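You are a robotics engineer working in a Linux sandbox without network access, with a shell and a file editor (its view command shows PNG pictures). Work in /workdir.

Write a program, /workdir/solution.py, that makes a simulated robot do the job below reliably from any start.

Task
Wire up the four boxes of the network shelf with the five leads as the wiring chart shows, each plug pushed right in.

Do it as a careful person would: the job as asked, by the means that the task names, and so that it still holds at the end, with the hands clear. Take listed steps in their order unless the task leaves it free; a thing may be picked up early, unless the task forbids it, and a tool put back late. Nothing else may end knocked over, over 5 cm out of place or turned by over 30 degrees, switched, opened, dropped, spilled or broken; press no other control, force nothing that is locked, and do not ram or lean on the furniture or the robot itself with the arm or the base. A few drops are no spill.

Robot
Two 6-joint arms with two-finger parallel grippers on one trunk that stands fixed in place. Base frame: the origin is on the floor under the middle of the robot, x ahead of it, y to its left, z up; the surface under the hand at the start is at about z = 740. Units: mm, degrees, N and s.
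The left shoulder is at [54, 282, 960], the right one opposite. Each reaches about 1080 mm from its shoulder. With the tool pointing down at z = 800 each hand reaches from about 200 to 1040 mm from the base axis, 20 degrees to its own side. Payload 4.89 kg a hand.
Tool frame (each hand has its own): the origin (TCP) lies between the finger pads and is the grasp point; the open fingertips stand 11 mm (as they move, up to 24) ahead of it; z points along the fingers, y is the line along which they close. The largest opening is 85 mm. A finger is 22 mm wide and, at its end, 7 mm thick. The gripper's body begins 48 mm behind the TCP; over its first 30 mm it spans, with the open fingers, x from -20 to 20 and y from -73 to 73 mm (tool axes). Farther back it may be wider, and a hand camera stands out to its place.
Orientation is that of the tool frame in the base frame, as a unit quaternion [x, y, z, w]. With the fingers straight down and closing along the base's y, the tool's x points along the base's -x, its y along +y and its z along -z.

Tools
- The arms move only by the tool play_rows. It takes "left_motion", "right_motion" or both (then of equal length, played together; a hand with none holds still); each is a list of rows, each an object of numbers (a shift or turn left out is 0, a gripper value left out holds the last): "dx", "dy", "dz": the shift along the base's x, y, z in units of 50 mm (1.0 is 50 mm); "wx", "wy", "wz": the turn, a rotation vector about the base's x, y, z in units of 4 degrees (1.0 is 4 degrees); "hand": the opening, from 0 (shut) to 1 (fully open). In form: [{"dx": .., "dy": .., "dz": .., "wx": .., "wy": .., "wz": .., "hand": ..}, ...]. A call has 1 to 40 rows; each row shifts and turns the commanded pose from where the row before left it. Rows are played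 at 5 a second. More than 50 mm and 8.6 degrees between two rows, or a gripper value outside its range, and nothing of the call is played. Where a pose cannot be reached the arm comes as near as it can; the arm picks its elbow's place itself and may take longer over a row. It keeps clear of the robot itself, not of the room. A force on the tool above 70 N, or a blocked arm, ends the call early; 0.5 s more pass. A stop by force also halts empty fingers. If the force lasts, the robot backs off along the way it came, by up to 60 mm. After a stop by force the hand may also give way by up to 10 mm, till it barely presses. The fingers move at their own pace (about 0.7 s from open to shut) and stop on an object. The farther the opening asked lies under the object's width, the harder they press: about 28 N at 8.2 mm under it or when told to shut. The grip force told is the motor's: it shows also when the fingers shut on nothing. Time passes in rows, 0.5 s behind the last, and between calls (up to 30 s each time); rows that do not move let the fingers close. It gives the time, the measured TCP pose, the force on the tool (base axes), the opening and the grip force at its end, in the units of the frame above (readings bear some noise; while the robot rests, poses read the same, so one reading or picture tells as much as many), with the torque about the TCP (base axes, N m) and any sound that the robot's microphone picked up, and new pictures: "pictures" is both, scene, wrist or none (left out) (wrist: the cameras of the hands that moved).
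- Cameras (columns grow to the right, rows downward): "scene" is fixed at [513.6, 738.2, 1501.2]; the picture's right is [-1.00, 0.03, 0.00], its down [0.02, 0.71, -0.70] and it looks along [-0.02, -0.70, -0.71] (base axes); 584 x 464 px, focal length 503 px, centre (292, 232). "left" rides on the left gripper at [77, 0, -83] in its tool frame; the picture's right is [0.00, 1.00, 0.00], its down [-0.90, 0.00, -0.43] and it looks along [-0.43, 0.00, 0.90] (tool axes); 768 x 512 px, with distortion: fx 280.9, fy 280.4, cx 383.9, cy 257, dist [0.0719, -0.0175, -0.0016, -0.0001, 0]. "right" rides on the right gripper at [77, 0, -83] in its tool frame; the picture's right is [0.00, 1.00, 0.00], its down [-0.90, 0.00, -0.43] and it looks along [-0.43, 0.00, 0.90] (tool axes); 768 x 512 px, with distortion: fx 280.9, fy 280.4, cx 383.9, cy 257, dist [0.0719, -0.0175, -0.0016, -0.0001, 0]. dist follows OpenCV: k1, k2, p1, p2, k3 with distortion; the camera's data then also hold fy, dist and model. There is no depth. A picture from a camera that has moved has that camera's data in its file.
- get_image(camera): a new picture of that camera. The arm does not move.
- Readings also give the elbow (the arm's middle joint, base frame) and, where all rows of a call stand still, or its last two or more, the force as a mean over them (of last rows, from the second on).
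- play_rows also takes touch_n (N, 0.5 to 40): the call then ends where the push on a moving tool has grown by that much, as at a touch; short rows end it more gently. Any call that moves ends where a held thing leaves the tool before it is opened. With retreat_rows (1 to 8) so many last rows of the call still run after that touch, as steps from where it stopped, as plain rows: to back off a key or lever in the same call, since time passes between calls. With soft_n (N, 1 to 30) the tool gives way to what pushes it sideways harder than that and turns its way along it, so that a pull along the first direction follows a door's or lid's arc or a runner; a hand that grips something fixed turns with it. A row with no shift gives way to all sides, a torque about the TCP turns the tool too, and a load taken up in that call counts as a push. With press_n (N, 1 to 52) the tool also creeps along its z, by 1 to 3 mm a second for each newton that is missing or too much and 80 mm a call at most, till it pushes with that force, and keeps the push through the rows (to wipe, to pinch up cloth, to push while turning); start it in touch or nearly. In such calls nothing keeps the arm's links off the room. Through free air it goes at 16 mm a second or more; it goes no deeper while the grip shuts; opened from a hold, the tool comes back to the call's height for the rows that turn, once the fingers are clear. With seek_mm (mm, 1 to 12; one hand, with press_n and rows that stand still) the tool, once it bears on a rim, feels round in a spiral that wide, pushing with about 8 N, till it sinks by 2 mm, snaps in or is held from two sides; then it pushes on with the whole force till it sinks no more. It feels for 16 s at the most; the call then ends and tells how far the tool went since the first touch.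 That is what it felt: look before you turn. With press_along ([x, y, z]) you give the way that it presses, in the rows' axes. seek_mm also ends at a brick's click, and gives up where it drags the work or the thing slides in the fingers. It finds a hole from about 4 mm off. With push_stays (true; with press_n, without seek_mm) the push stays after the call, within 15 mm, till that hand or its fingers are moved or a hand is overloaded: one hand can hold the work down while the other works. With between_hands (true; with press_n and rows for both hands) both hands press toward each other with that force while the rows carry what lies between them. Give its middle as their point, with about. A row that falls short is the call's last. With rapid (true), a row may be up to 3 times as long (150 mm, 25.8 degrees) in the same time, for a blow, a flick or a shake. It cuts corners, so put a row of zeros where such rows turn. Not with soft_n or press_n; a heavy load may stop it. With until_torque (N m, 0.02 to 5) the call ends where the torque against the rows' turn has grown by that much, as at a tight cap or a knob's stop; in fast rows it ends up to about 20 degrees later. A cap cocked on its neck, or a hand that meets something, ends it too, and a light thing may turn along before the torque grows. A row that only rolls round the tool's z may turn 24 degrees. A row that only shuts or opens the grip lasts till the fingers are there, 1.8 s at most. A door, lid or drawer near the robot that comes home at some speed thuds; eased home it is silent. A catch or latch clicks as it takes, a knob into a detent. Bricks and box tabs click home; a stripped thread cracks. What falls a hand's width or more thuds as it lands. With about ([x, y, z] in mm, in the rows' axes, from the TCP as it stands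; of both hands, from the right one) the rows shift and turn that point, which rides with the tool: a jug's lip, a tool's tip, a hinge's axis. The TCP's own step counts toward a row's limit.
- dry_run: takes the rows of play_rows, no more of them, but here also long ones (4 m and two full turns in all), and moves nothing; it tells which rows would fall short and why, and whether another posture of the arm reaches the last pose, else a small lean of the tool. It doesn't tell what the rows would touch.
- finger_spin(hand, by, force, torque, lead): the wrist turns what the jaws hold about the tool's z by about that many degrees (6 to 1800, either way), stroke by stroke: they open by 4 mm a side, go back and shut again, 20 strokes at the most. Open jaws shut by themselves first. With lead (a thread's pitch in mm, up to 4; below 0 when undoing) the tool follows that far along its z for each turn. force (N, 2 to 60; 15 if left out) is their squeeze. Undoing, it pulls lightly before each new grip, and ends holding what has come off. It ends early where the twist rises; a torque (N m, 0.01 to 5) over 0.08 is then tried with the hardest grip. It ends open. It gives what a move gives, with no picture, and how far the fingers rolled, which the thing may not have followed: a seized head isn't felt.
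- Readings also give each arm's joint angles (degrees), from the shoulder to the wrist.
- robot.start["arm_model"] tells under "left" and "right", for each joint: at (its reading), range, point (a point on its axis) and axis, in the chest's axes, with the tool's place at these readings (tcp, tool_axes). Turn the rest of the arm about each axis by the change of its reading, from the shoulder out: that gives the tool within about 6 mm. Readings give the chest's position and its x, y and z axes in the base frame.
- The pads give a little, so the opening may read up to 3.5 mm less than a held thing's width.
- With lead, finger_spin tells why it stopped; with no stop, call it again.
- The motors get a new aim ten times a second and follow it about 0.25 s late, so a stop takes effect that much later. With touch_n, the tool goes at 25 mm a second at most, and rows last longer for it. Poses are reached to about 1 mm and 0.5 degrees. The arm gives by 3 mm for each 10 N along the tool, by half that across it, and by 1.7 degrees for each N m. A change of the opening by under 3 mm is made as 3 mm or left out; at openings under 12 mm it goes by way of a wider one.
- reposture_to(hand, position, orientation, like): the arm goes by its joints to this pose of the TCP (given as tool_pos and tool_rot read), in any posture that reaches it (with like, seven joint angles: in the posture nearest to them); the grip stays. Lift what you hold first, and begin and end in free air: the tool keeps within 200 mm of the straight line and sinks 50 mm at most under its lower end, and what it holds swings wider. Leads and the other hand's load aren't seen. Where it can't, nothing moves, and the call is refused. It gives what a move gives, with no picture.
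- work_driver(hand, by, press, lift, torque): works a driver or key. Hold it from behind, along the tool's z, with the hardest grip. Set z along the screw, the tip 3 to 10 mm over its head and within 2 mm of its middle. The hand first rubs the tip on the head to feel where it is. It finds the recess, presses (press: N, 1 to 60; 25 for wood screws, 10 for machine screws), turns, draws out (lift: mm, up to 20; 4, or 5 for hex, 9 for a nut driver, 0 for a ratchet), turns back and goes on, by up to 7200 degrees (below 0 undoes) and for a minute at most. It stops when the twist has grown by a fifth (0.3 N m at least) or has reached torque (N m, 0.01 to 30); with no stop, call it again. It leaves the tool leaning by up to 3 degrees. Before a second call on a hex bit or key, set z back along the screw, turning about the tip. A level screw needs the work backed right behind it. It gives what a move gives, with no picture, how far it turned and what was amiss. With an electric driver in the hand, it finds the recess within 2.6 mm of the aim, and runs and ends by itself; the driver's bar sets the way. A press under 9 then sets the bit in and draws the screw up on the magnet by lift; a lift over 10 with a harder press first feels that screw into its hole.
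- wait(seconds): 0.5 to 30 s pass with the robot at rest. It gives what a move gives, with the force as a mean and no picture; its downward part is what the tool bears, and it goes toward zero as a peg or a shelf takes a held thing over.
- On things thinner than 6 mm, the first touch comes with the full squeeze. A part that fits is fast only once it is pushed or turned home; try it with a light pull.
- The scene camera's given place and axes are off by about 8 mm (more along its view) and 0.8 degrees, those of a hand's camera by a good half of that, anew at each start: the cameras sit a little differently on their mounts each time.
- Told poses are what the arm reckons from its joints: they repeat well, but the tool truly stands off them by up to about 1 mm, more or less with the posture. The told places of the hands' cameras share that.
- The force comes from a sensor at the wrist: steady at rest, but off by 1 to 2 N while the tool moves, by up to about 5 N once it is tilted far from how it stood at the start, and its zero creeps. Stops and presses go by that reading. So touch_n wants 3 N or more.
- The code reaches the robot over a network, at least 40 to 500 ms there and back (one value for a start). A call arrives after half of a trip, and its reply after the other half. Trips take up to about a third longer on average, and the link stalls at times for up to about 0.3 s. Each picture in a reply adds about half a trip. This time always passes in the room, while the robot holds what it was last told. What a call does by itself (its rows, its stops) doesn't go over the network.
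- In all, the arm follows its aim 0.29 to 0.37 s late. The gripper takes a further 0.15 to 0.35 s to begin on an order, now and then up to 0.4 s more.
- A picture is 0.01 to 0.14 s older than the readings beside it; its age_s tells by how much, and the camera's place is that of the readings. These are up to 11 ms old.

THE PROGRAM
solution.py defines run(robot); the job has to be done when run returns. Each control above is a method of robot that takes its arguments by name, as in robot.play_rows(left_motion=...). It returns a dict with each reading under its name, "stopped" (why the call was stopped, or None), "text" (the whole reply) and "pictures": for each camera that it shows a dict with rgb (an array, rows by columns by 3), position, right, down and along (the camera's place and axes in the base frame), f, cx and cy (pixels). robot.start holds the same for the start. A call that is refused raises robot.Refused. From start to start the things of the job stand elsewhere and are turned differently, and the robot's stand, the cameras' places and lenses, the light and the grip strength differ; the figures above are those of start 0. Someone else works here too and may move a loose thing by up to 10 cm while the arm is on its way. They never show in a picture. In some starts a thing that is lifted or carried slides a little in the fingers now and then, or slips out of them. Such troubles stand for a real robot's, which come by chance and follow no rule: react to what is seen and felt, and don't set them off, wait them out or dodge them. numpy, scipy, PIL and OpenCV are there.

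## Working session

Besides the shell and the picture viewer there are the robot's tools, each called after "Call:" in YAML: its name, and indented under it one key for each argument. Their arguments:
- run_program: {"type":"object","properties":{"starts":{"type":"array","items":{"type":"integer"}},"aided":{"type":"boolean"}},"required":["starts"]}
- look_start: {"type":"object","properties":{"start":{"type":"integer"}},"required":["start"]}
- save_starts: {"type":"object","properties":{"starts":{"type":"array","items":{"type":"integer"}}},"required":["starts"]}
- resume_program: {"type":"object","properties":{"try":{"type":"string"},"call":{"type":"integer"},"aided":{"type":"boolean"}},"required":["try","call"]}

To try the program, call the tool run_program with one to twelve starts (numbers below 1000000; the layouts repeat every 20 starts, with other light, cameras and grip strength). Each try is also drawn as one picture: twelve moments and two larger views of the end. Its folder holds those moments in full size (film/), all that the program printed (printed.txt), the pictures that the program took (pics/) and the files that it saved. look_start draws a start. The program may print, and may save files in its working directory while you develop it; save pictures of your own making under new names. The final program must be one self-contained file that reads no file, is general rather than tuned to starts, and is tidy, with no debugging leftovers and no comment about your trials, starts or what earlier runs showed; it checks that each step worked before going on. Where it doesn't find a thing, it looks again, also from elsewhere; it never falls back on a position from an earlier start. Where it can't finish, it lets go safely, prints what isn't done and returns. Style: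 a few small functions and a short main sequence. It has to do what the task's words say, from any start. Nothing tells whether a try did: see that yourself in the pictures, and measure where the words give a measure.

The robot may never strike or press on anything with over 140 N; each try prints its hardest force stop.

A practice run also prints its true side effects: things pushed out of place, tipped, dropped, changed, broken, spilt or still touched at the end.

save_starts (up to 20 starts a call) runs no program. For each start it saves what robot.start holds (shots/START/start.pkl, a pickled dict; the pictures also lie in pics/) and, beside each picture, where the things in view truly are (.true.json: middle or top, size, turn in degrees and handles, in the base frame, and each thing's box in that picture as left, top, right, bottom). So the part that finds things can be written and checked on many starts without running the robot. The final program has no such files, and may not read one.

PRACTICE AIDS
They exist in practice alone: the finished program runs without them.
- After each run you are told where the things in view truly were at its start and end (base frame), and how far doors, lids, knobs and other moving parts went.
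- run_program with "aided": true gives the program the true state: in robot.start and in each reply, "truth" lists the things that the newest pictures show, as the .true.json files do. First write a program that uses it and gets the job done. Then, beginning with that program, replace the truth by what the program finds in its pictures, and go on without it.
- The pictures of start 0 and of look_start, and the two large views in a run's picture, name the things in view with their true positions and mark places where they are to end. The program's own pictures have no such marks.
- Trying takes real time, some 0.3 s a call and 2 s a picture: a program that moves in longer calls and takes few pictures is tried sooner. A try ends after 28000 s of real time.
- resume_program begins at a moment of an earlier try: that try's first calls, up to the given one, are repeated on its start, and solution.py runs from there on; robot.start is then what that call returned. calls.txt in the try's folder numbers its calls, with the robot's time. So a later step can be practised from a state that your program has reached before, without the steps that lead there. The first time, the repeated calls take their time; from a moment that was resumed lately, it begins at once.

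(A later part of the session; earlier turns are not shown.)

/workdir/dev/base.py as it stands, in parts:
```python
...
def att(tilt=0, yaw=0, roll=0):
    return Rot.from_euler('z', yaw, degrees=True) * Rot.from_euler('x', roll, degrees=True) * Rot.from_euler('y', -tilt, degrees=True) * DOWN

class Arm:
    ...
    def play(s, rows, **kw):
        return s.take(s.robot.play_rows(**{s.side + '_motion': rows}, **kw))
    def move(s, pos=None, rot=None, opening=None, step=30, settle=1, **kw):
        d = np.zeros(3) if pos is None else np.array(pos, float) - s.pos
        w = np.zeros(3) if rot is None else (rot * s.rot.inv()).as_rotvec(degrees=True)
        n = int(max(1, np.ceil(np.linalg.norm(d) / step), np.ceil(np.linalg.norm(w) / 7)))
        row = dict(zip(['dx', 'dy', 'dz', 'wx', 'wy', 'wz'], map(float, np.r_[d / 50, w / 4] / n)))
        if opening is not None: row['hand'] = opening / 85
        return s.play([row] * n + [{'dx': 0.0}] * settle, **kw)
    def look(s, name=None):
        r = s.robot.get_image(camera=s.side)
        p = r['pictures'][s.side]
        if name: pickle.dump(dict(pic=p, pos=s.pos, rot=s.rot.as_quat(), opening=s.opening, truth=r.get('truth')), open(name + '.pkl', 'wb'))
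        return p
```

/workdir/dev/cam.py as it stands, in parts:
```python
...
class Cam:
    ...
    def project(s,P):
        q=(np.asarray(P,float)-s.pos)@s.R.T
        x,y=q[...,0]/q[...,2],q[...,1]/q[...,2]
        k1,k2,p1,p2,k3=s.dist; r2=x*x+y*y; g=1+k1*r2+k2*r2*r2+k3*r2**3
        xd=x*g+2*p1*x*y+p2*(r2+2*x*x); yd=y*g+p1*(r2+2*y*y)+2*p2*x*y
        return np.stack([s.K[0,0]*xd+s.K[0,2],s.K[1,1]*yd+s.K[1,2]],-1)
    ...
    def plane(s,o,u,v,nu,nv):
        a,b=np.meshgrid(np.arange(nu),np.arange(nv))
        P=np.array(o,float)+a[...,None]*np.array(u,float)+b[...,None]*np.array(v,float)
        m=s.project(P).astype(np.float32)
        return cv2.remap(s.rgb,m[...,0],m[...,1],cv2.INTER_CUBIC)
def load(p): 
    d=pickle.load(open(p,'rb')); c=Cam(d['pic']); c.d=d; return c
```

View /workdir/tmp/a.png

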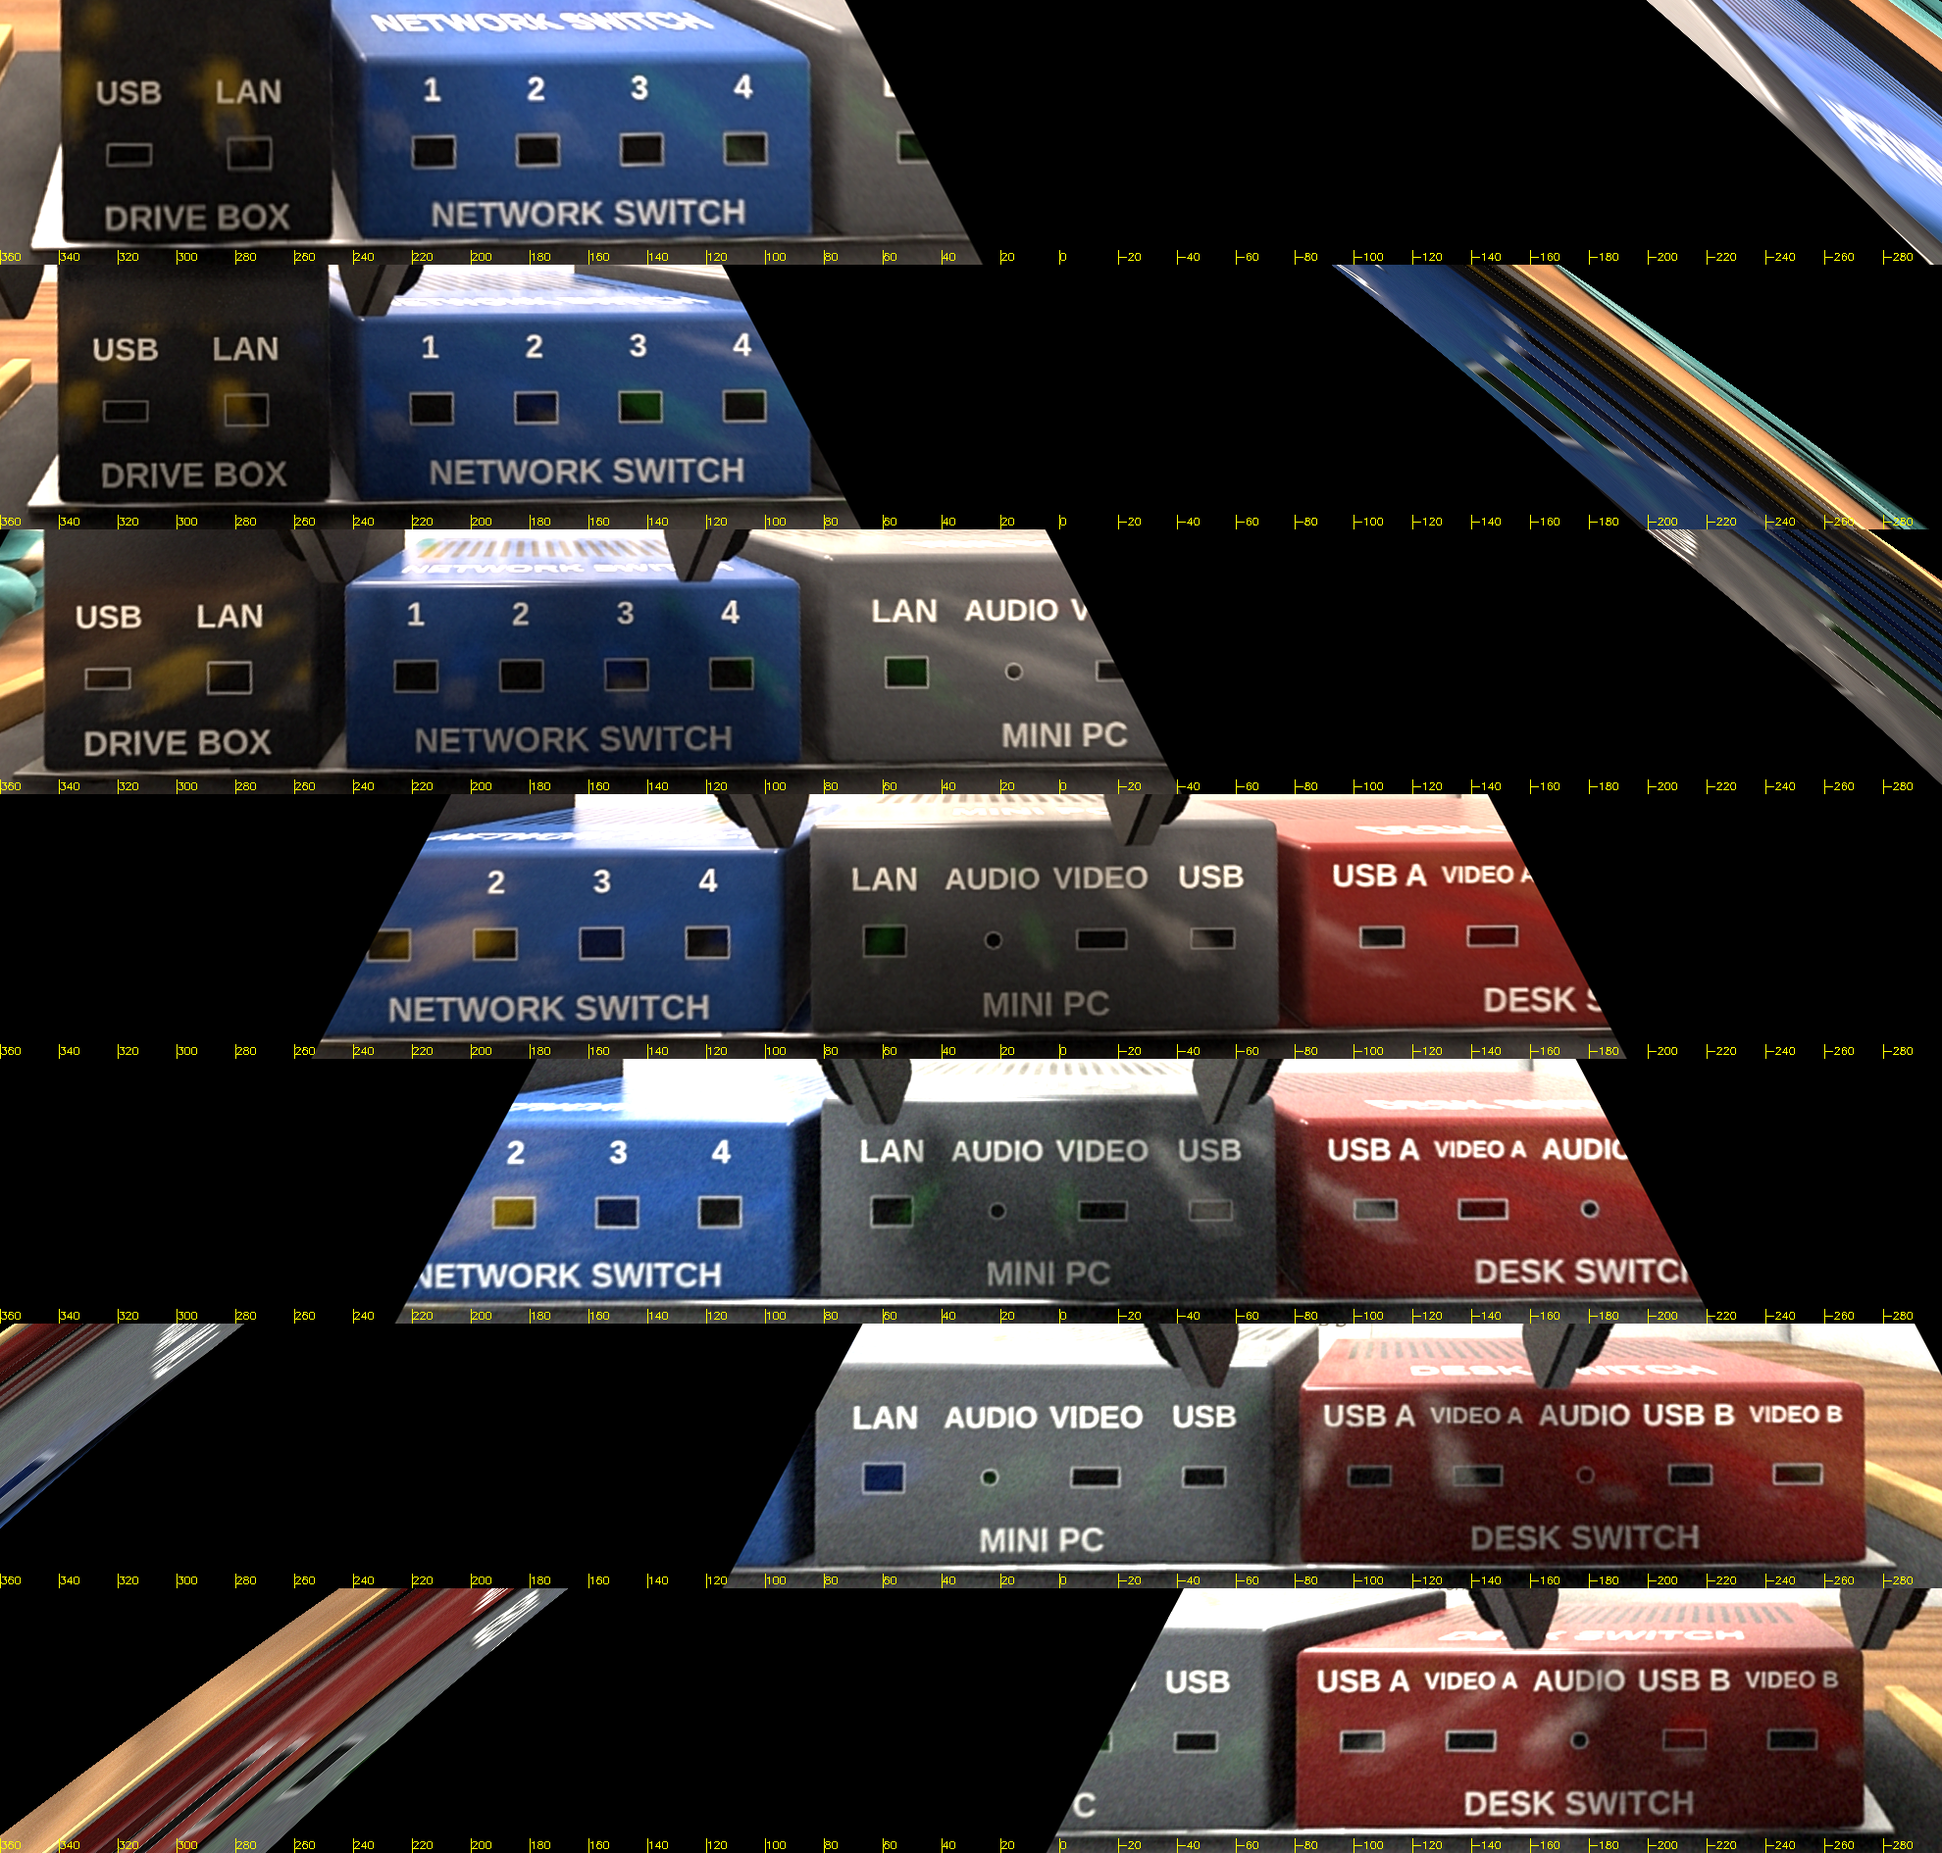

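```bash
cd /workdir; python3 -c "
import sys; sys.path.insert(0,'dev')
from cam import *
ims=[]
for n,y,z in [('p0',346,761),('p1',206,761),('p2',66,754),('p3',-146,757),('p4',-286,759)]:
    c=load(f'runs/002_start0/{n}.pkl')
    im=c.plane([600,y+20,z],[0,-1/8,0],[-1/8,0,0],320,800)[:,:,::-1].copy()
    im=np.clip(im*1.5,0,255).astype(np.uint8)
    for x in range(600,500,-5):
        cv2.line(im,(0,(600-x)*8),(15,(600-x)*8),(0,255,255)); cv2.putText(im,str(x),(18,(600-x)*8+4),0,.4,(0,255,255))
    for k in range(0,320,40): cv2.line(im,(k,0),(k,15),(0,255,255))
    ims.append(im)
cv2.imwrite('tmp/a.png',np.hstack(ims))
"
```

```text
(no output)
```

View /workdir/tmp/a.png

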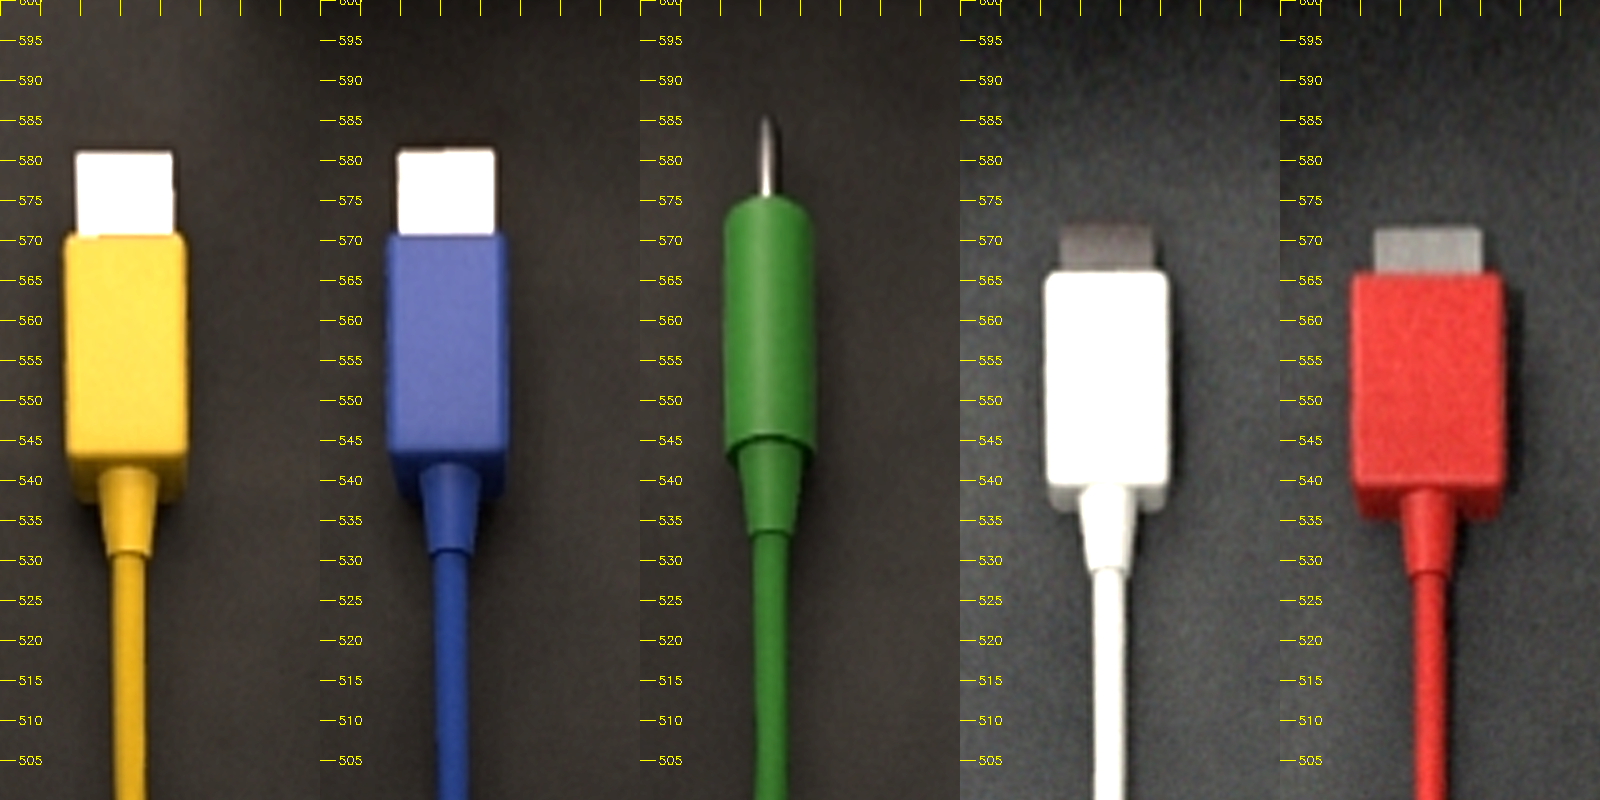

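```bash
cd /workdir; cat dev/base.py > solution.py; cat >> solution.py <<'EOF'

def cam_pose(a, c, rot):
    return np.array(c) - rot.apply([77, 0, -83])

def run(robot):
    T = robot.start['truth']
    pl = [t for t in T if 'plug' in t['name']]
    red = np.array([t['centre'] for t in pl if 'red' in t['name']]); 
    x0, y0 = red[:, 0].mean() + 118, red[:, 1].mean() + 280
    xf = x0 - 50
    pickle.dump(T, open('truth.pkl', 'wb'))
    L, R = Arm(robot, 'left'), Arm(robot, 'right')
    R.move([450, -480, 1034])
    for a, sg in ((L, 1), (R, -1)):
        k = 0
        for (dx, dy, z, tilt, yaw, roll) in [(-200, 150, 930, 40, 0, 0), (-150, 240, 865, 40, 0, 0), (-150, 150, 865, 40, 0, 0), (-150, 50, 865, 40, 0, 0), (-150, -30, 865, 40, 0, 0),
                  (-150, 180, 870, 38, -30, 0), (-150, 50, 870, 38, 30, 0), (-150, 120, 880, 35, 0, 25), (-150, 120, 880, 35, 0, -25),
                  (-170, 120, 900, 10, 0, 0), (-130, 120, 885, 0, 0, 0), (-130, 120, 900, 15, 20, 0), (-130, 120, 900, 15, -20, 0), (-200, 120, 850, 55, 0, 0)]:
            rot = att(tilt, sg * yaw, roll)
            r = a.move(cam_pose(a, [xf + dx, y0 + sg * dy, z], rot), rot, settle=2)
            print(a.side, k, r['stopped'], a.pos, r['time_s'])
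            a.look(f'{a.side}{k}'); k += 1
        a.move(a.pos + [0, 0, 100], att())
        a.move([450, sg * 480, 1034])
EOF
```

```text
(no output)
```

Call:
run_program:
  starts: [0,5,14]
  aided: true

```text
start 0: the program ran to its end; ended at 81 s after 61 calls; force stops 0; side effects: none; picture: runs/003_start0/film.png
truly, at the start (base frame, mm): blue network lead middle [454.0, 170.0, 750.0]; blue network plug middle [559.0, 206.0, 754.0], turned -90.0 degrees; blue network plug middle [559.0, 134.0, 754.0], turned -90.0 degrees; yellow network lead middle [454.0, 310.0, 750.0]; yellow network plug middle [559.0, 346.0, 754.0], turned -90.0 degrees; yellow network plug middle [559.0, 274.0, 754.0], turned -90.0 degrees; green audio lead middle [454.0, 29.0, 750.0]; green audio plug middle [560.0, 66.0, 753.0], turned -90.0 degrees; green audio plug middle [560.0, -6.0, 753.0], turned -90.0 degrees; red video lead middle [454.0, -250.0, 750.0]; red video plug middle [557.0, -214.0, 753.0], turned -90.0 degrees; red video plug middle [557.0, -286.0, 753.0], turned -90.0 degrees; white usb lead middle [454.0, -111.0, 750.0]; white usb plug middle [557.0, -74.0, 752.0], turned -90.0 degrees; white usb plug middle [557.0, -146.0, 752.0], turned -90.0 degrees; network shelf middle [675.0, 30.0, 798.0], turned -90.0 degrees
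truly, at the end (base frame, mm): blue network lead middle [454.0, 170.0, 750.0]; blue network plug middle [559.0, 206.0, 754.0], turned -90.0 degrees; blue network plug middle [559.0, 134.0, 754.0], turned -90.0 degrees; yellow network lead middle [454.0, 310.0, 750.0]; yellow network plug middle [559.0, 346.0, 754.0], turned -90.0 degrees; yellow network plug middle [559.0, 274.0, 754.0], turned -90.0 degrees; green audio lead middle [454.0, 29.0, 750.0]; green audio plug middle [560.0, 66.0, 753.0], turned -90.0 degrees; green audio plug middle [560.0, -6.0, 753.0], turned -90.0 degrees; red video lead middle [454.0, -250.0, 750.0]; red video plug middle [557.0, -214.0, 753.0], turned -90.0 degrees; red video plug middle [557.0, -286.0, 753.0], turned -90.0 degrees; white usb lead middle [454.0, -111.0, 750.0]; white usb plug middle [557.0, -74.0, 752.0], turned -90.0 degrees; white usb plug middle [557.0, -146.0, 752.0], turned -90.0 degrees; teal t-shirt middle [758.0, 623.0, 784.0], its own corners (two of the hem, then the upper outer ends) [[750.0, 717.0, 743.0], [777.0, 613.0, 742.0], [629.0, 704.0, 752.0], [817.0, 692.0, 741.0]], the middle of its top edge [726.0, 513.0, 744.0], 12% lying open
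left 0 None [537.1 179.6 915.3] 5.6
left 1 None [587.8 270.5 850.6] 7.8
left 2 None [587.1 180.  852. ] 9.8
left 3 None [587.2  80.3 850.4] 11.8
left 4 None [ 5.874e+02 -4.000e-01  8.505e+02] 13.6
left 5 None [571.6 154.3 852.7] 16.1
left 6 None [571.7 136.6 851.8] 19.1
left 7 None [585.2 159.6 858.9] 21.4
left 8 None [586.4 140.  858.1] 24.2
left 9 None [544.8 149.8 831.4] 26.7
left 10 None [572.1 150.  801.6] 28.3
left 11 None [584.9 182.9 840.3] 30.3
left 12 None [584.9 117.6 839.3] 32.7
left 13 None [537.3 149.9 865.1] 35.3
right 0 None [ 537.1 -120.3  915.6] 44.9
right 1 None [ 587.4 -209.4  851.5] 47.1
right 2 None [ 587.2 -119.8  850.5] 49.0
right 3 None [587.5 -20.5 851.4] 51.0
right 4 None [587.5  59.7 850.1] 52.8
right 5 None [571.7 -94.1 852.1] 55.3
right 6 None [571.5 -76.1 852.7] 58.3
right 7 None [586.1 -79.5 858.4] 60.7
right 8 None [ 585.4 -100.2  858.8] 63.5
right 9 None [544.6 -89.9 832. ] 65.9
right 10 None [572.3 -90.3 801.4] 67.5
right 11 None [ 585.6 -122.6  839.9] 69.5
right 12 None [584.7 -57.5 839.9] 72.0
right 13 None [537.2 -89.4 865.3] 74.6

start 5: the program ran to its end; ended at 85 s after 61 calls; force stops 0; side effects: none; picture: runs/003_start5/film.png
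truly, at the start (base frame, mm): blue network lead middle [599.0, 167.0, 750.0]; blue network plug middle [705.0, 204.0, 754.0], turned -89.0 degrees; blue network plug middle [706.0, 132.0, 754.0], turned -89.0 degrees; yellow network lead middle [598.0, 307.0, 750.0]; yellow network plug middle [703.0, 344.0, 754.0], turned -89.0 degrees; yellow network plug middle [704.0, 272.0, 754.0], turned -89.0 degrees; green audio lead middle [602.0, 26.0, 750.0]; green audio plug middle [707.0, 64.0, 753.0], turned -89.0 degrees; green audio plug middle [708.0, -8.0, 753.0], turned -89.0 degrees; red video lead middle [605.0, -253.0, 750.0]; red video plug middle [709.0, -216.0, 753.0], turned -89.0 degrees; red video plug middle [710.0, -288.0, 753.0], turned -89.0 degrees; white usb lead middle [604.0, -114.0, 750.0]; white usb plug middle [707.0, -76.0, 752.0], turned -89.0 degrees; white usb plug middle [708.0, -148.0, 752.0], turned -89.0 degrees; black project board middle [698.0, 28.0, 751.0], turned -89.0 degrees
truly, at the end (base frame, mm): blue network lead middle [599.0, 167.0, 750.0]; blue network plug middle [705.0, 204.0, 754.0], turned -89.0 degrees; blue network plug middle [706.0, 132.0, 754.0], turned -89.0 degrees; yellow network lead middle [598.0, 307.0, 750.0]; yellow network plug middle [703.0, 344.0, 754.0], turned -89.0 degrees; yellow network plug middle [704.0, 272.0, 754.0], turned -89.0 degrees; green audio lead middle [602.0, 26.0, 750.0]; green audio plug middle [707.0, 64.0, 753.0], turned -89.0 degrees; green audio plug middle [708.0, -8.0, 753.0], turned -89.0 degrees; red video lead middle [605.0, -253.0, 750.0]; red video plug middle [709.0, -216.0, 753.0], turned -89.0 degrees; red video plug middle [710.0, -288.0, 753.0], turned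 -89.0 degrees; white usb lead middle [604.0, -114.0, 750.0]; white usb plug middle [707.0, -76.0, 752.0], turned -89.0 degrees; white usb plug middle [708.0, -148.0, 752.0], turned -89.0 degrees
left 0 None [689.3 178.3 916.3] 5.2
left 1 None [739.8 267.5 851. ] 7.6
left 2 None [740.2 177.6 850.5] 9.5
left 3 None [739.3  77.6 850.7] 11.6
left 4 None [740.5  -1.7 851.2] 13.5
left 5 None [724.1 152.7 851.9] 16.0
left 6 None [724.1 133.7 851.6] 19.1
left 7 None [738.3 157.9 858.3] 21.6
left 8 None [738.1 138.  858.9] 24.5
left 9 None [697.6 148.3 831.3] 27.0
left 10 None [724.4 148.1 802.4] 28.8
left 11 None [737.7 180.8 839.5] 30.9
left 12 None [738.2 114.9 839.3] 33.4
left 13 None [689.1 148.1 865.7] 36.1
right 0 None [ 690.  -121.7  915.3] 46.6
right 1 None [ 740.1 -212.6  851.6] 48.9
right 2 None [ 740.  -122.1  850.6] 51.0
right 3 None [739.9 -22.  850.7] 53.1
right 4 None [739.3  58.2 851.6] 55.1
right 5 None [724.8 -95.8 851.5] 57.6
right 6 None [723.5 -78.4 852.4] 60.8
right 7 None [738.3 -81.5 858.4] 63.2
right 8 None [ 738.7 -102.   858.7] 66.2
right 9 None [697.7 -92.3 832.5] 69.0
right 10 None [724.  -92.1 801.1] 70.7
right 11 None [ 738.1 -124.9  839.9] 72.8
right 12 None [737.2 -59.3 840.3] 75.2
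right 13 None [689.6 -92.5 865.3] 77.9

start 14: the program ran to its end; ended at 79 s after 61 calls; force stops 0; side effects: none; picture: runs/003_start14/film.png
truly, at the start (base frame, mm): blue network lead middle [404.0, 170.0, 750.0]; blue network plug middle [509.0, 206.0, 754.0], turned -90.0 degrees; blue network plug middle [509.0, 134.0, 754.0], turned -90.0 degrees; yellow network lead middle [404.0, 310.0, 750.0]; yellow network plug middle [509.0, 346.0, 754.0], turned -90.0 degrees; yellow network plug middle [509.0, 274.0, 754.0], turned -90.0 degrees; green audio lead middle [404.0, 29.0, 750.0]; green audio plug middle [510.0, 66.0, 753.0], turned -90.0 degrees; green audio plug middle [510.0, -6.0, 753.0], turned -90.0 degrees; red video lead middle [404.0, -250.0, 750.0]; red video plug middle [507.0, -214.0, 753.0], turned -90.0 degrees; red video plug middle [507.0, -286.0, 753.0], turned -90.0 degrees; white usb lead middle [404.0, -111.0, 750.0]; white usb plug middle [507.0, -74.0, 752.0], turned -90.0 degrees; white usb plug middle [507.0, -146.0, 752.0], turned -90.0 degrees; network shelf middle [625.0, 30.0, 798.0], turned -90.0 degrees
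truly, at the end (base frame, mm): blue network lead middle [404.0, 170.0, 750.0]; blue network plug middle [509.0, 206.0, 754.0], turned -90.0 degrees; blue network plug middle [509.0, 134.0, 754.0], turned -90.0 degrees; yellow network lead middle [404.0, 310.0, 750.0]; yellow network plug middle [509.0, 346.0, 754.0], turned -90.0 degrees; yellow network plug middle [509.0, 274.0, 754.0], turned -90.0 degrees; green audio lead middle [404.0, 29.0, 750.0]; green audio plug middle [510.0, 66.0, 753.0], turned -90.0 degrees; green audio plug middle [510.0, -6.0, 753.0], turned -90.0 degrees; red video lead middle [404.0, -250.0, 750.0]; red video plug middle [507.0, -214.0, 753.0], turned -90.0 degrees; red video plug middle [507.0, -286.0, 753.0], turned -90.0 degrees; white usb lead middle [404.0, -111.0, 750.0]; white usb plug middle [507.0, -74.0, 752.0], turned -90.0 degrees; white usb plug middle [507.0, -146.0, 752.0], turned -90.0 degrees; teal t-shirt middle [708.0, 623.0, 784.0], its own corners (two of the hem, then the upper outer ends) [[700.0, 717.0, 743.0], [727.0, 613.0, 742.0], [579.0, 704.0, 752.0], [767.0, 692.0, 741.0]], the middle of its top edge [676.0, 513.0, 744.0], 12% lying open
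left 0 None [487.5 179.8 915.3] 5.5
left 1 None [537.2 269.8 851.2] 7.7
left 2 None [538.1 180.1 850.9] 9.4
left 3 None [536.5  79.9 850.2] 11.4
left 4 None [5.378e+02 4.000e-01 8.515e+02] 13.1
left 5 None [521.7 153.7 851.6] 15.5
left 6 None [521.8 135.5 852.1] 18.4
left 7 None [535.6 160.4 858.6] 20.8
left 8 None [535.1 140.2 859.1] 23.5
left 9 None [495.8 149.4 831.1] 25.9
left 10 None [522.1 149.7 801.7] 27.4
left 11 None [535.  182.4 839.3] 29.4
left 12 None [534.9 117.6 841. ] 31.7
left 13 None [487.4 149.9 865.1] 34.3
right 0 None [ 486.9 -119.8  916.1] 43.7
right 1 None [ 538.1 -210.   850.8] 45.9
right 2 None [ 537.1 -120.   850.5] 47.8
right 3 None [538.  -19.9 851.3] 49.8
right 4 None [536.8  59.6 851.3] 51.5
right 5 None [521.8 -93.7 851.3] 53.9
right 6 None [521.6 -76.2 852.6] 56.8
right 7 None [536.  -79.6 858.2] 59.2
right 8 None [ 535.4 -100.1  858.8] 61.9
right 9 None [495.4 -90.5 832.2] 64.2
right 10 None [521.9 -90.  801.6] 65.8
right 11 None [ 535.3 -123.   839.6] 67.7
right 12 None [535.3 -56.4 839.3] 70.1
right 13 None [486.9 -90.3 865. ] 72.6
```

```bash
cd /workdir; cat > dev/ba.py <<'EOF'
import sys; sys.path.insert(0,'/workdir/dev')
from cam import *
from scipy.optimize import least_squares
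SZ={'lan':(14.2,10.2),'usb':(14.5,6.6),'video':(16.4,6.6),'audio':(5.6,5.6)}
SOCK=[('usb',286),('lan',247),('lan',185),('lan',151),('lan',117),('lan',83),('lan',27),('audio',-7),('video',-41),('usb',-77),('usb',-133),('video',-167),('audio',-202),('usb',-236),('video',-270)]
S=4
def band(g): return cv2.GaussianBlur(g,(0,0),0.35*S)-cv2.GaussianBlur(g,(0,0),1.0*S)
def templ(kind):
    w,h=SZ[kind]; a,b=np.meshgrid(np.arange(-11*S,11*S+1)/S,np.arange(-8*S,8*S+1)/S)
    d=np.hypot(a,b)-w/2 if kind=='audio' else np.maximum(abs(a)-w/2,abs(b)-h/2)
    t=np.exp(-d*d/(2*.4**2))-0.3/(1+np.exp(np.clip(d*4,-20,20)))
    t=band(t.astype(np.float32))
    m=int((11-w/2-2.5)*S); n=int((8-h/2-2.5)*S)
    return t[n:t.shape[0]-n,m:t.shape[1]-m]
TP={k:templ(k) for k in SZ}
def peak(m):
    _,v,_,(x,y)=cv2.minMaxLoc(m)
    if not(0<x<m.shape[1]-1 and 0<y<m.shape[0]-1): return 0,x,y
    f=lambda a,b,c:0.5*(a-c)/(a-2*b+c)
    return v,x+f(*m[y,x-1:x+2]),y+f(*m[y-1:y+2,x])
def find(c,P,u,kind,rad):
    t=TP[kind]; hw,hh=t.shape[1]//2+rad*S,t.shape[0]//2+rad*S
    v=np.array([0,0,-1.]); 
    uv=c.project(P)
    if not(25<uv[0]<743 and 15<uv[1]<497) or (P-c.pos)@c.R[2]<0.55*np.linalg.norm(P-c.pos): return None
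    im=c.plane(P-u*hw/S-v*hh/S,u/S,v/S,2*hw+1,2*hh+1)
    g=band(np.log(cv2.cvtColor(im,cv2.COLOR_RGB2GRAY).astype(np.float32)+15))
    s,x,y=peak(cv2.matchTemplate(g,t,cv2.TM_CCOEFF_NORMED))
    return s,c.project(P+u*(x/S-rad)+v*(y/S-rad))
def corr(c0,k):
    import copy
    c=copy.copy(c0); c.pos=c0.pos+k[:3]@c0.R; c.R=Rot.from_rotvec(np.radians(k[3:6])).as_matrix()@c0.R
    c.K=c0.K.copy(); c.dist=c0.dist.copy()
    if len(k)>6:
        c.K[0,0]*=1+k[6]/100; c.K[1,1]*=1+k[6]/100; c.K[0,2]+=k[7]; c.K[1,2]+=k[8]; c.dist[0]+=k[9]/100
    return c
def pts(p,offs):
    a=np.radians(p[3]); u=np.array([np.sin(a),-np.cos(a),0])
    return np.array(p[:3])-np.outer(offs,u),u
if __name__=='__main__':
  for run,p0 in [('003_start0',[624,30,778,0]),('003_start5',[773,28,778,1.1]),('003_start14',[574,30,778,0])]:
    for side in ['left','right']:
        cams=[load(f'/workdir/runs/{run}/{side}{i}.pkl') for i in range(14)]
        nk=int(sys.argv[1]); k=np.zeros(nk); p=np.array(p0,float); offs=np.array([s[1] for s in SOCK],float); dz=np.zeros(15); dx=np.zeros(15)
        for it,rad in enumerate([10,4,2]):
            P,u=pts(p,offs); obs=[]
            for i,c in enumerate(cams):
                for j in range(15):
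                    r=find(corr(c,k),P[j],u,SOCK[j][0],rad)
                    if r and r[0]>0.6: obs.append((i,j,*r[1],r[0]))
            obs=np.array(obs); I,J=obs[:,0].astype(int),obs[:,1].astype(int)
            def res(x):
                P,u=pts(x[nk:nk+4],x[nk+4:nk+19]); P=P+np.c_[x[nk+19:nk+34],np.zeros(15),x[nk+34:]]
                pr=np.array([corr(c,x[:nk]).project(P) for c in cams])
                return np.r_[(pr[I,J]-obs[:,2:4]).ravel(),(x[nk+4:nk+19]-[s[1] for s in SOCK])*.05,x[nk+19:]*.05,x[:nk]*.01]
            r=least_squares(res,np.r_[k,p,offs,dx,dz],loss='soft_l1',f_scale=.5)
            k,p,offs,dx,dz=r.x[:nk],r.x[nk:nk+4],r.x[nk+4:nk+19],r.x[nk+19:nk+34],r.x[nk+34:]
        e=np.linalg.norm(r.fun[:2*len(obs)].reshape(-1,2),axis=1)
        np.set_printoptions(precision=2,suppress=True,linewidth=200)
        print(run,side,len(obs),'med',np.median(e).round(2),'p90',np.percentile(e,90).round(2),'k',k,'p',p,'score',np.median(obs[:,4]).round(2))
        seen=np.bincount(J,minlength=15)>3
        print('   y',np.where(seen,offs+p[1]-p0[1],np.nan).round(1)); print('   dx',np.where(seen,dx,np.nan).round(1),'dz',np.where(seen,dz,np.nan).round(1))
        pickle.dump((k,p),open(f'/workdir/tmp/{run}_{side}.pkl','wb'))
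EOF
python3 dev/ba.py 10; python3 dev/ba.py 6
```

```text
003_start0 left 125 med 0.21 p90 0.43 k [-3.36  1.35  3.14  0.26  0.13 -0.43 -0.01 -0.43 -0.04  0.02] p [622.61  26.64 784.47  -0.05] score 0.8
   y [ 282.5  243.3  183.4  149.4  115.4   81.4   24.3  -10.7  -45.6  -81.5 -136.2 -172.3    nan    nan    nan]
   dx [ 0.  -0.  -0.  -0.1  0.   0.   0.1  0.1  0.1 -0.1 -0.1 -0.1  nan  nan  nan] dz [-0.1 -0.  -0.   0.  -0.  -0.  -0.  -0.1 -0.1  0.1  0.1  0.1  nan  nan  nan]
003_start0 right 120 med 0.22 p90 0.39 k [-2.07  2.87 -3.62  0.38  0.14 -0.27 -0.26 -0.6  -0.49 -0.1 ] p [620.84  24.75 785.68   0.08] score 0.76
   y [   nan    nan    nan    nan  114.5   80.6   23.6  -11.5  -46.6  -82.6 -137.6 -173.6 -209.7 -244.7 -280.5]
   dx [ nan  nan  nan  nan  0.2  0.4  0.6  0.4  0.2  0.1 -0.1 -0.2  0.  -0.1 -0.4] dz [ nan  nan  nan  nan  0.2  0.  -0.1 -0.2 -0.1 -0.2 -0.2 -0.2 -0.4 -0.3 -0.3]
003_start5 left 92 med 0.19 p90 0.42 k [ 0.05 -2.04 -1.32 -0.22 -0.43  0.25 -0.03 -0.13 -0.5   0.02] p [770.49  24.63 784.78   0.96] score 0.7
   y [282.7 243.7 183.7 149.7 115.7  81.7  24.6 -10.4 -45.3 -81.6   nan   nan   nan   nan   nan]
   dx [ 0.2  0.  -0.  -0.1 -0.1 -0.1 -0.1 -0.2 -0.2  0.   nan  nan  nan  nan  nan] dz [ 0.1  0.2  0.1  0.2  0.1  0.1  0.  -0.   0.1 -0.1  nan  nan  nan  nan  nan]
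003_start5 right 77 med 0.25 p90 0.52 k [ 0.07 -0.35 -9.43  0.39  0.11 -0.23  0.65 -0.41 -0.46  0.09] p [768.07  25.53 786.02   1.  ] score 0.7
   y [   nan    nan    nan    nan    nan    nan    nan   -8.5  -43.5  -79.4 -134.2 -170.1 -206.1 -241.1 -277. ]
   dx [ nan  nan  nan  nan  nan  nan  nan  0.5  0.2  0.1 -0.  -0.1 -0.1 -0.1 -0.2] dz [ nan  nan  nan  nan  nan  nan  nan -0.2 -0.  -0.2 -0.  -0.1 -0.1 -0.1 -0.2]
003_start14 left 118 med 0.21 p90 0.36 k [ 2.32 -2.12 -0.43 -0.13  0.06 -0.07 -0.07 -0.85 -0.23 -0.04] p [571.51  26.27 784.11  -0.14] score 0.74
   y [ 282.1  243.   183.   149.   115.    81.    24.   -11.   -46.   -82.  -136.5    nan    nan    nan    nan]
   dx [ 0.  -0.1 -0.  -0.1  0.   0.   0.   0.1  0.1  0.1 -0.2  nan  nan  nan  nan] dz [-0.1 -0.1 -0.1 -0.  -0.1 -0.1  0.  -0.  -0.1  0.1  0.3  nan  nan  nan  nan]
003_start14 right 131 med 0.21 p90 0.52 k [ 0.13 -3.66 -3.79 -0.46 -0.13  0.1  -0.05 -1.12 -0.09  0.01] p [571.33  24.53 785.31  -0.06] score 0.81
   y [   nan    nan    nan  148.2  114.2   80.2   23.2  -11.9  -46.9  -82.9 -137.9 -173.8 -209.8 -244.7 -280.8]
   dx [ nan  nan  nan  0.1  0.1  0.1  0.2  0.1  0.1 -0.  -0.1 -0.2  0.  -0.2  0.1] dz [ nan  nan  nan -0.  -0.1  0.   0.  -0.  -0.  -0.   0.   0.  -0.   0.  -0.2]
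003_start0 left 125 med 0.21 p90 0.44 k [-3.07  1.37  3.15  0.27  0.12 -0.44] p [622.57  26.74 784.5   -0.07] score 0.8
   y [ 282.6  243.4  183.5  149.4  115.4   81.5   24.4  -10.6  -45.5  -81.4 -136.  -172.1    nan    nan    nan]
   dx [-0.  -0.1 -0.  -0.1  0.   0.1  0.1  0.1  0.2 -0.1 -0.2 -0.1  nan  nan  nan] dz [-0.1  0.  -0.   0.  -0.  -0.1 -0.  -0.1 -0.1  0.1  0.1  0.1  nan  nan  nan]
003_start0 right 120 med 0.24 p90 0.45 k [-1.66  3.08 -4.09  0.42  0.12 -0.28] p [621.05  24.92 785.61   0.04] score 0.77
   y [   nan    nan    nan    nan  114.8   80.8   23.8  -11.4  -46.5  -82.5 -137.6 -173.5 -209.6 -244.6 -280.4]
   dx [ nan  nan  nan  nan  0.4  0.4  0.5  0.3  0.1  0.  -0.1 -0.1  0.  -0.1 -0.3] dz [ nan  nan  nan  nan  0.1 -0.  -0.  -0.1 -0.1 -0.1 -0.2 -0.3 -0.3 -0.3 -0.3]
003_start5 left 92 med 0.2 p90 0.43 k [ 0.13 -1.86 -1.31 -0.19 -0.43  0.25] p [770.53  24.63 784.76   0.97] score 0.7
   y [282.7 243.7 183.7 149.7 115.7  81.7  24.7 -10.4 -45.3 -81.6   nan   nan   nan   nan   nan]
   dx [ 0.3  0.  -0.  -0.1 -0.1 -0.1 -0.  -0.2 -0.3 -0.   nan  nan  nan  nan  nan] dz [ 0.1  0.2  0.1  0.2  0.1  0.1  0.   0.   0.1 -0.1  nan  nan  nan  nan  nan]
003_start5 right 77 med 0.27 p90 0.56 k [ 0.31 -0.33 -8.38  0.45  0.09 -0.23] p [767.96  25.62 785.97   1.  ] score 0.7
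   y [   nan    nan    nan    nan    nan    nan    nan   -8.4  -43.4  -79.3 -134.1 -170.1 -206.  -240.9 -277. ]
   dx [ nan  nan  nan  nan  nan  nan  nan  0.5  0.1  0.1 -0.  -0.  -0.1 -0.2 -0.2] dz [ nan  nan  nan  nan  nan  nan  nan -0.2 -0.  -0.1 -0.  -0.1 -0.1 -0.  -0.3]
003_start14 left 119 med 0.23 p90 0.44 k [ 2.95 -2.04 -0.56 -0.1   0.06 -0.08] p [571.49  26.42 784.11  -0.16] score 0.74
   y [ 282.2  243.1  183.1  149.1  115.1   81.1   24.1  -10.8  -45.9  -81.7 -136.3    nan    nan    nan    nan]
   dx [ 0.1 -0.1 -0.  -0.1  0.   0.   0.   0.   0.2 -0.  -0.2  nan  nan  nan  nan] dz [-0.1 -0.1 -0.1 -0.  -0.1 -0.1  0.  -0.  -0.1  0.1  0.3  nan  nan  nan  nan]
003_start14 right 124 med 0.25 p90 0.55 k [ 1.   -3.6  -3.84 -0.45 -0.13  0.08] p [571.39  24.29 785.3   -0.08] score 0.81
   y [   nan    nan    nan    nan  114.6   80.5   23.5  -11.6  -46.7  -82.7 -137.7 -173.6 -209.6 -244.4 -280.6]
   dx [ nan  nan  nan  nan  0.3  0.2  0.2  0.1  0.   0.  -0.  -0.1 -0.  -0.2  0. ] dz [ nan  nan  nan  nan -0.1 -0.   0.  -0.  -0.  -0.  -0.  -0.  -0.   0.  -0.2]
```

```bash
cd /workdir; cat dev/base.py > solution.py; cat >> solution.py <<'EOF'

LOG = open('log.txt', 'w')
def log(*a): print(*a, file=LOG, flush=True)
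def st(a, tag): 
    t = [l for l in a.r['text'].split('\n') if not l.startswith(('left', 'right', 'chest', 'time'))]
    log(tag, a.r['time_s'], a.pos, 'F', a.force, 'T', a.torque, 'op', a.opening, a.r[a.side + '_gripper_force'], a.r['stopped'], t)

def run(robot):
    L, R = Arm(robot, 'left'), Arm(robot, 'right')
    R.move([450, -480, 1034])
    a = L
    rot = att(10)
    a.move([520, 240, 830], att(0), opening=15)
    a.move([520, 240, 785], att(0), opening=15); st(a, 'pre')
    a.move([520, 240, 765], step=4, touch_n=4); st(a, 'touch0')
    a.move([520, 240, 785], rot, opening=15); st(a, 'pre')
    a.move([520, 240, 765], step=4, touch_n=4); st(a, 'touch10')
    zt = a.pos[2]
    a.move([520, 240, 800], rot, opening=30)
    def job(name, y, H, nose, ys):
        gx = 558 - 4 - 19 * np.sin(np.radians(10))
        a.move([gx, y, 830], rot, opening=32); a.look(name + '0')
        a.move([gx, y, zt + 1.5], rot, step=15, settle=2); st(a, 'down')
        a.play([{'hand': 0.0}]); st(a, 'grip'); a.look(name + '1')
        dz = a.pos[2] - (748 + H / 2); dx = a.pos[0] - (572 + nose)
        a.move(a.pos + [0, 0, 40], rot, step=15); st(a, 'lift')
        a.move([622.6 - 8 + dx, ys, 784.5 + dz], rot, step=15); st(a, 'pre'); a.look(name + '2')
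        a.move([622.6 - 3 + dx, ys, 784.5 + dz], rot, step=15); st(a, 'pre')
        for i in range(26):
            a.play([{'dx': 1 / 50}, {'dx': 0}, {'dx': 0}]); st(a, f'depth {a.pos[0] - dx - 622.6:.1f}')
            if a.force[0] < -32 or a.r['stopped']: break
        a.look(name + '3')
        a.move(a.pos + [-1, 0, 0], opening=25, settle=4); st(a, 'open')
        a.move(a.pos + [0, 0, 60], rot, step=15); st(a, 'up'); a.look(name + '4')
    job('g', 66, 11, 13, 30 - 10.6)
    job('y', 274, 13, 12, 30 + 24.4)
    a.move([520, 200, 950], rot); a.look('end')
EOF
```

```text
(no output)
```

Call:
run_program:
  starts: [0]
  aided: true

```text
start 0: the program ran to its end; ended at 117 s after 87 calls; force stops 0; side effects: none; picture: runs/004_start0/film.png
truly, at the start (base frame, mm): blue network lead middle [454.0, 170.0, 750.0]; blue network plug middle [559.0, 206.0, 754.0], turned -90.0 degrees; blue network plug middle [559.0, 134.0, 754.0], turned -90.0 degrees; yellow network lead middle [454.0, 310.0, 750.0]; yellow network plug middle [559.0, 346.0, 754.0], turned -90.0 degrees; yellow network plug middle [559.0, 274.0, 754.0], turned -90.0 degrees; green audio lead middle [454.0, 29.0, 750.0]; green audio plug middle [560.0, 66.0, 753.0], turned -90.0 degrees; green audio plug middle [560.0, -6.0, 753.0], turned -90.0 degrees; red video lead middle [454.0, -250.0, 750.0]; red video plug middle [557.0, -214.0, 753.0], turned -90.0 degrees; red video plug middle [557.0, -286.0, 753.0], turned -90.0 degrees; white usb lead middle [454.0, -111.0, 750.0]; white usb plug middle [557.0, -74.0, 752.0], turned -90.0 degrees; white usb plug middle [557.0, -146.0, 752.0], turned -90.0 degrees; network shelf middle [675.0, 30.0, 798.0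], turned -90.0 degrees
truly, at the end (base frame, mm): blue network lead middle [454.0, 170.0, 750.0]; blue network plug middle [560.0, 206.0, 754.0], turned -90.0 degrees; blue network plug middle [560.0, 134.0, 754.0], turned -90.0 degrees; yellow network lead middle [517.0, 168.0, 760.0]; yellow network plug middle [563.0, 334.0, 754.0], turned -24.0 degrees; yellow network plug middle [611.0, 54.0, 784.0], turned -90.0 degrees; green audio lead middle [486.0, 20.0, 760.0]; green audio plug middle [612.0, 19.0, 784.0], turned -90.0 degrees; green audio plug middle [562.0, -8.0, 754.0], turned -82.0 degrees; red video lead middle [454.0, -250.0, 750.0]; red video plug middle [558.0, -214.0, 753.0], turned -90.0 degrees; red video plug middle [558.0, -286.0, 753.0], turned -90.0 degrees; white usb lead middle [454.0, -111.0, 750.0]; white usb plug middle [558.0, -74.0, 752.0], turned -90.0 degrees; white usb plug middle [558.0, -146.0, 752.0], turned -90.0 degrees; black project board middle [551.0, 30.0, 751.0], turned -90.0 degrees
```

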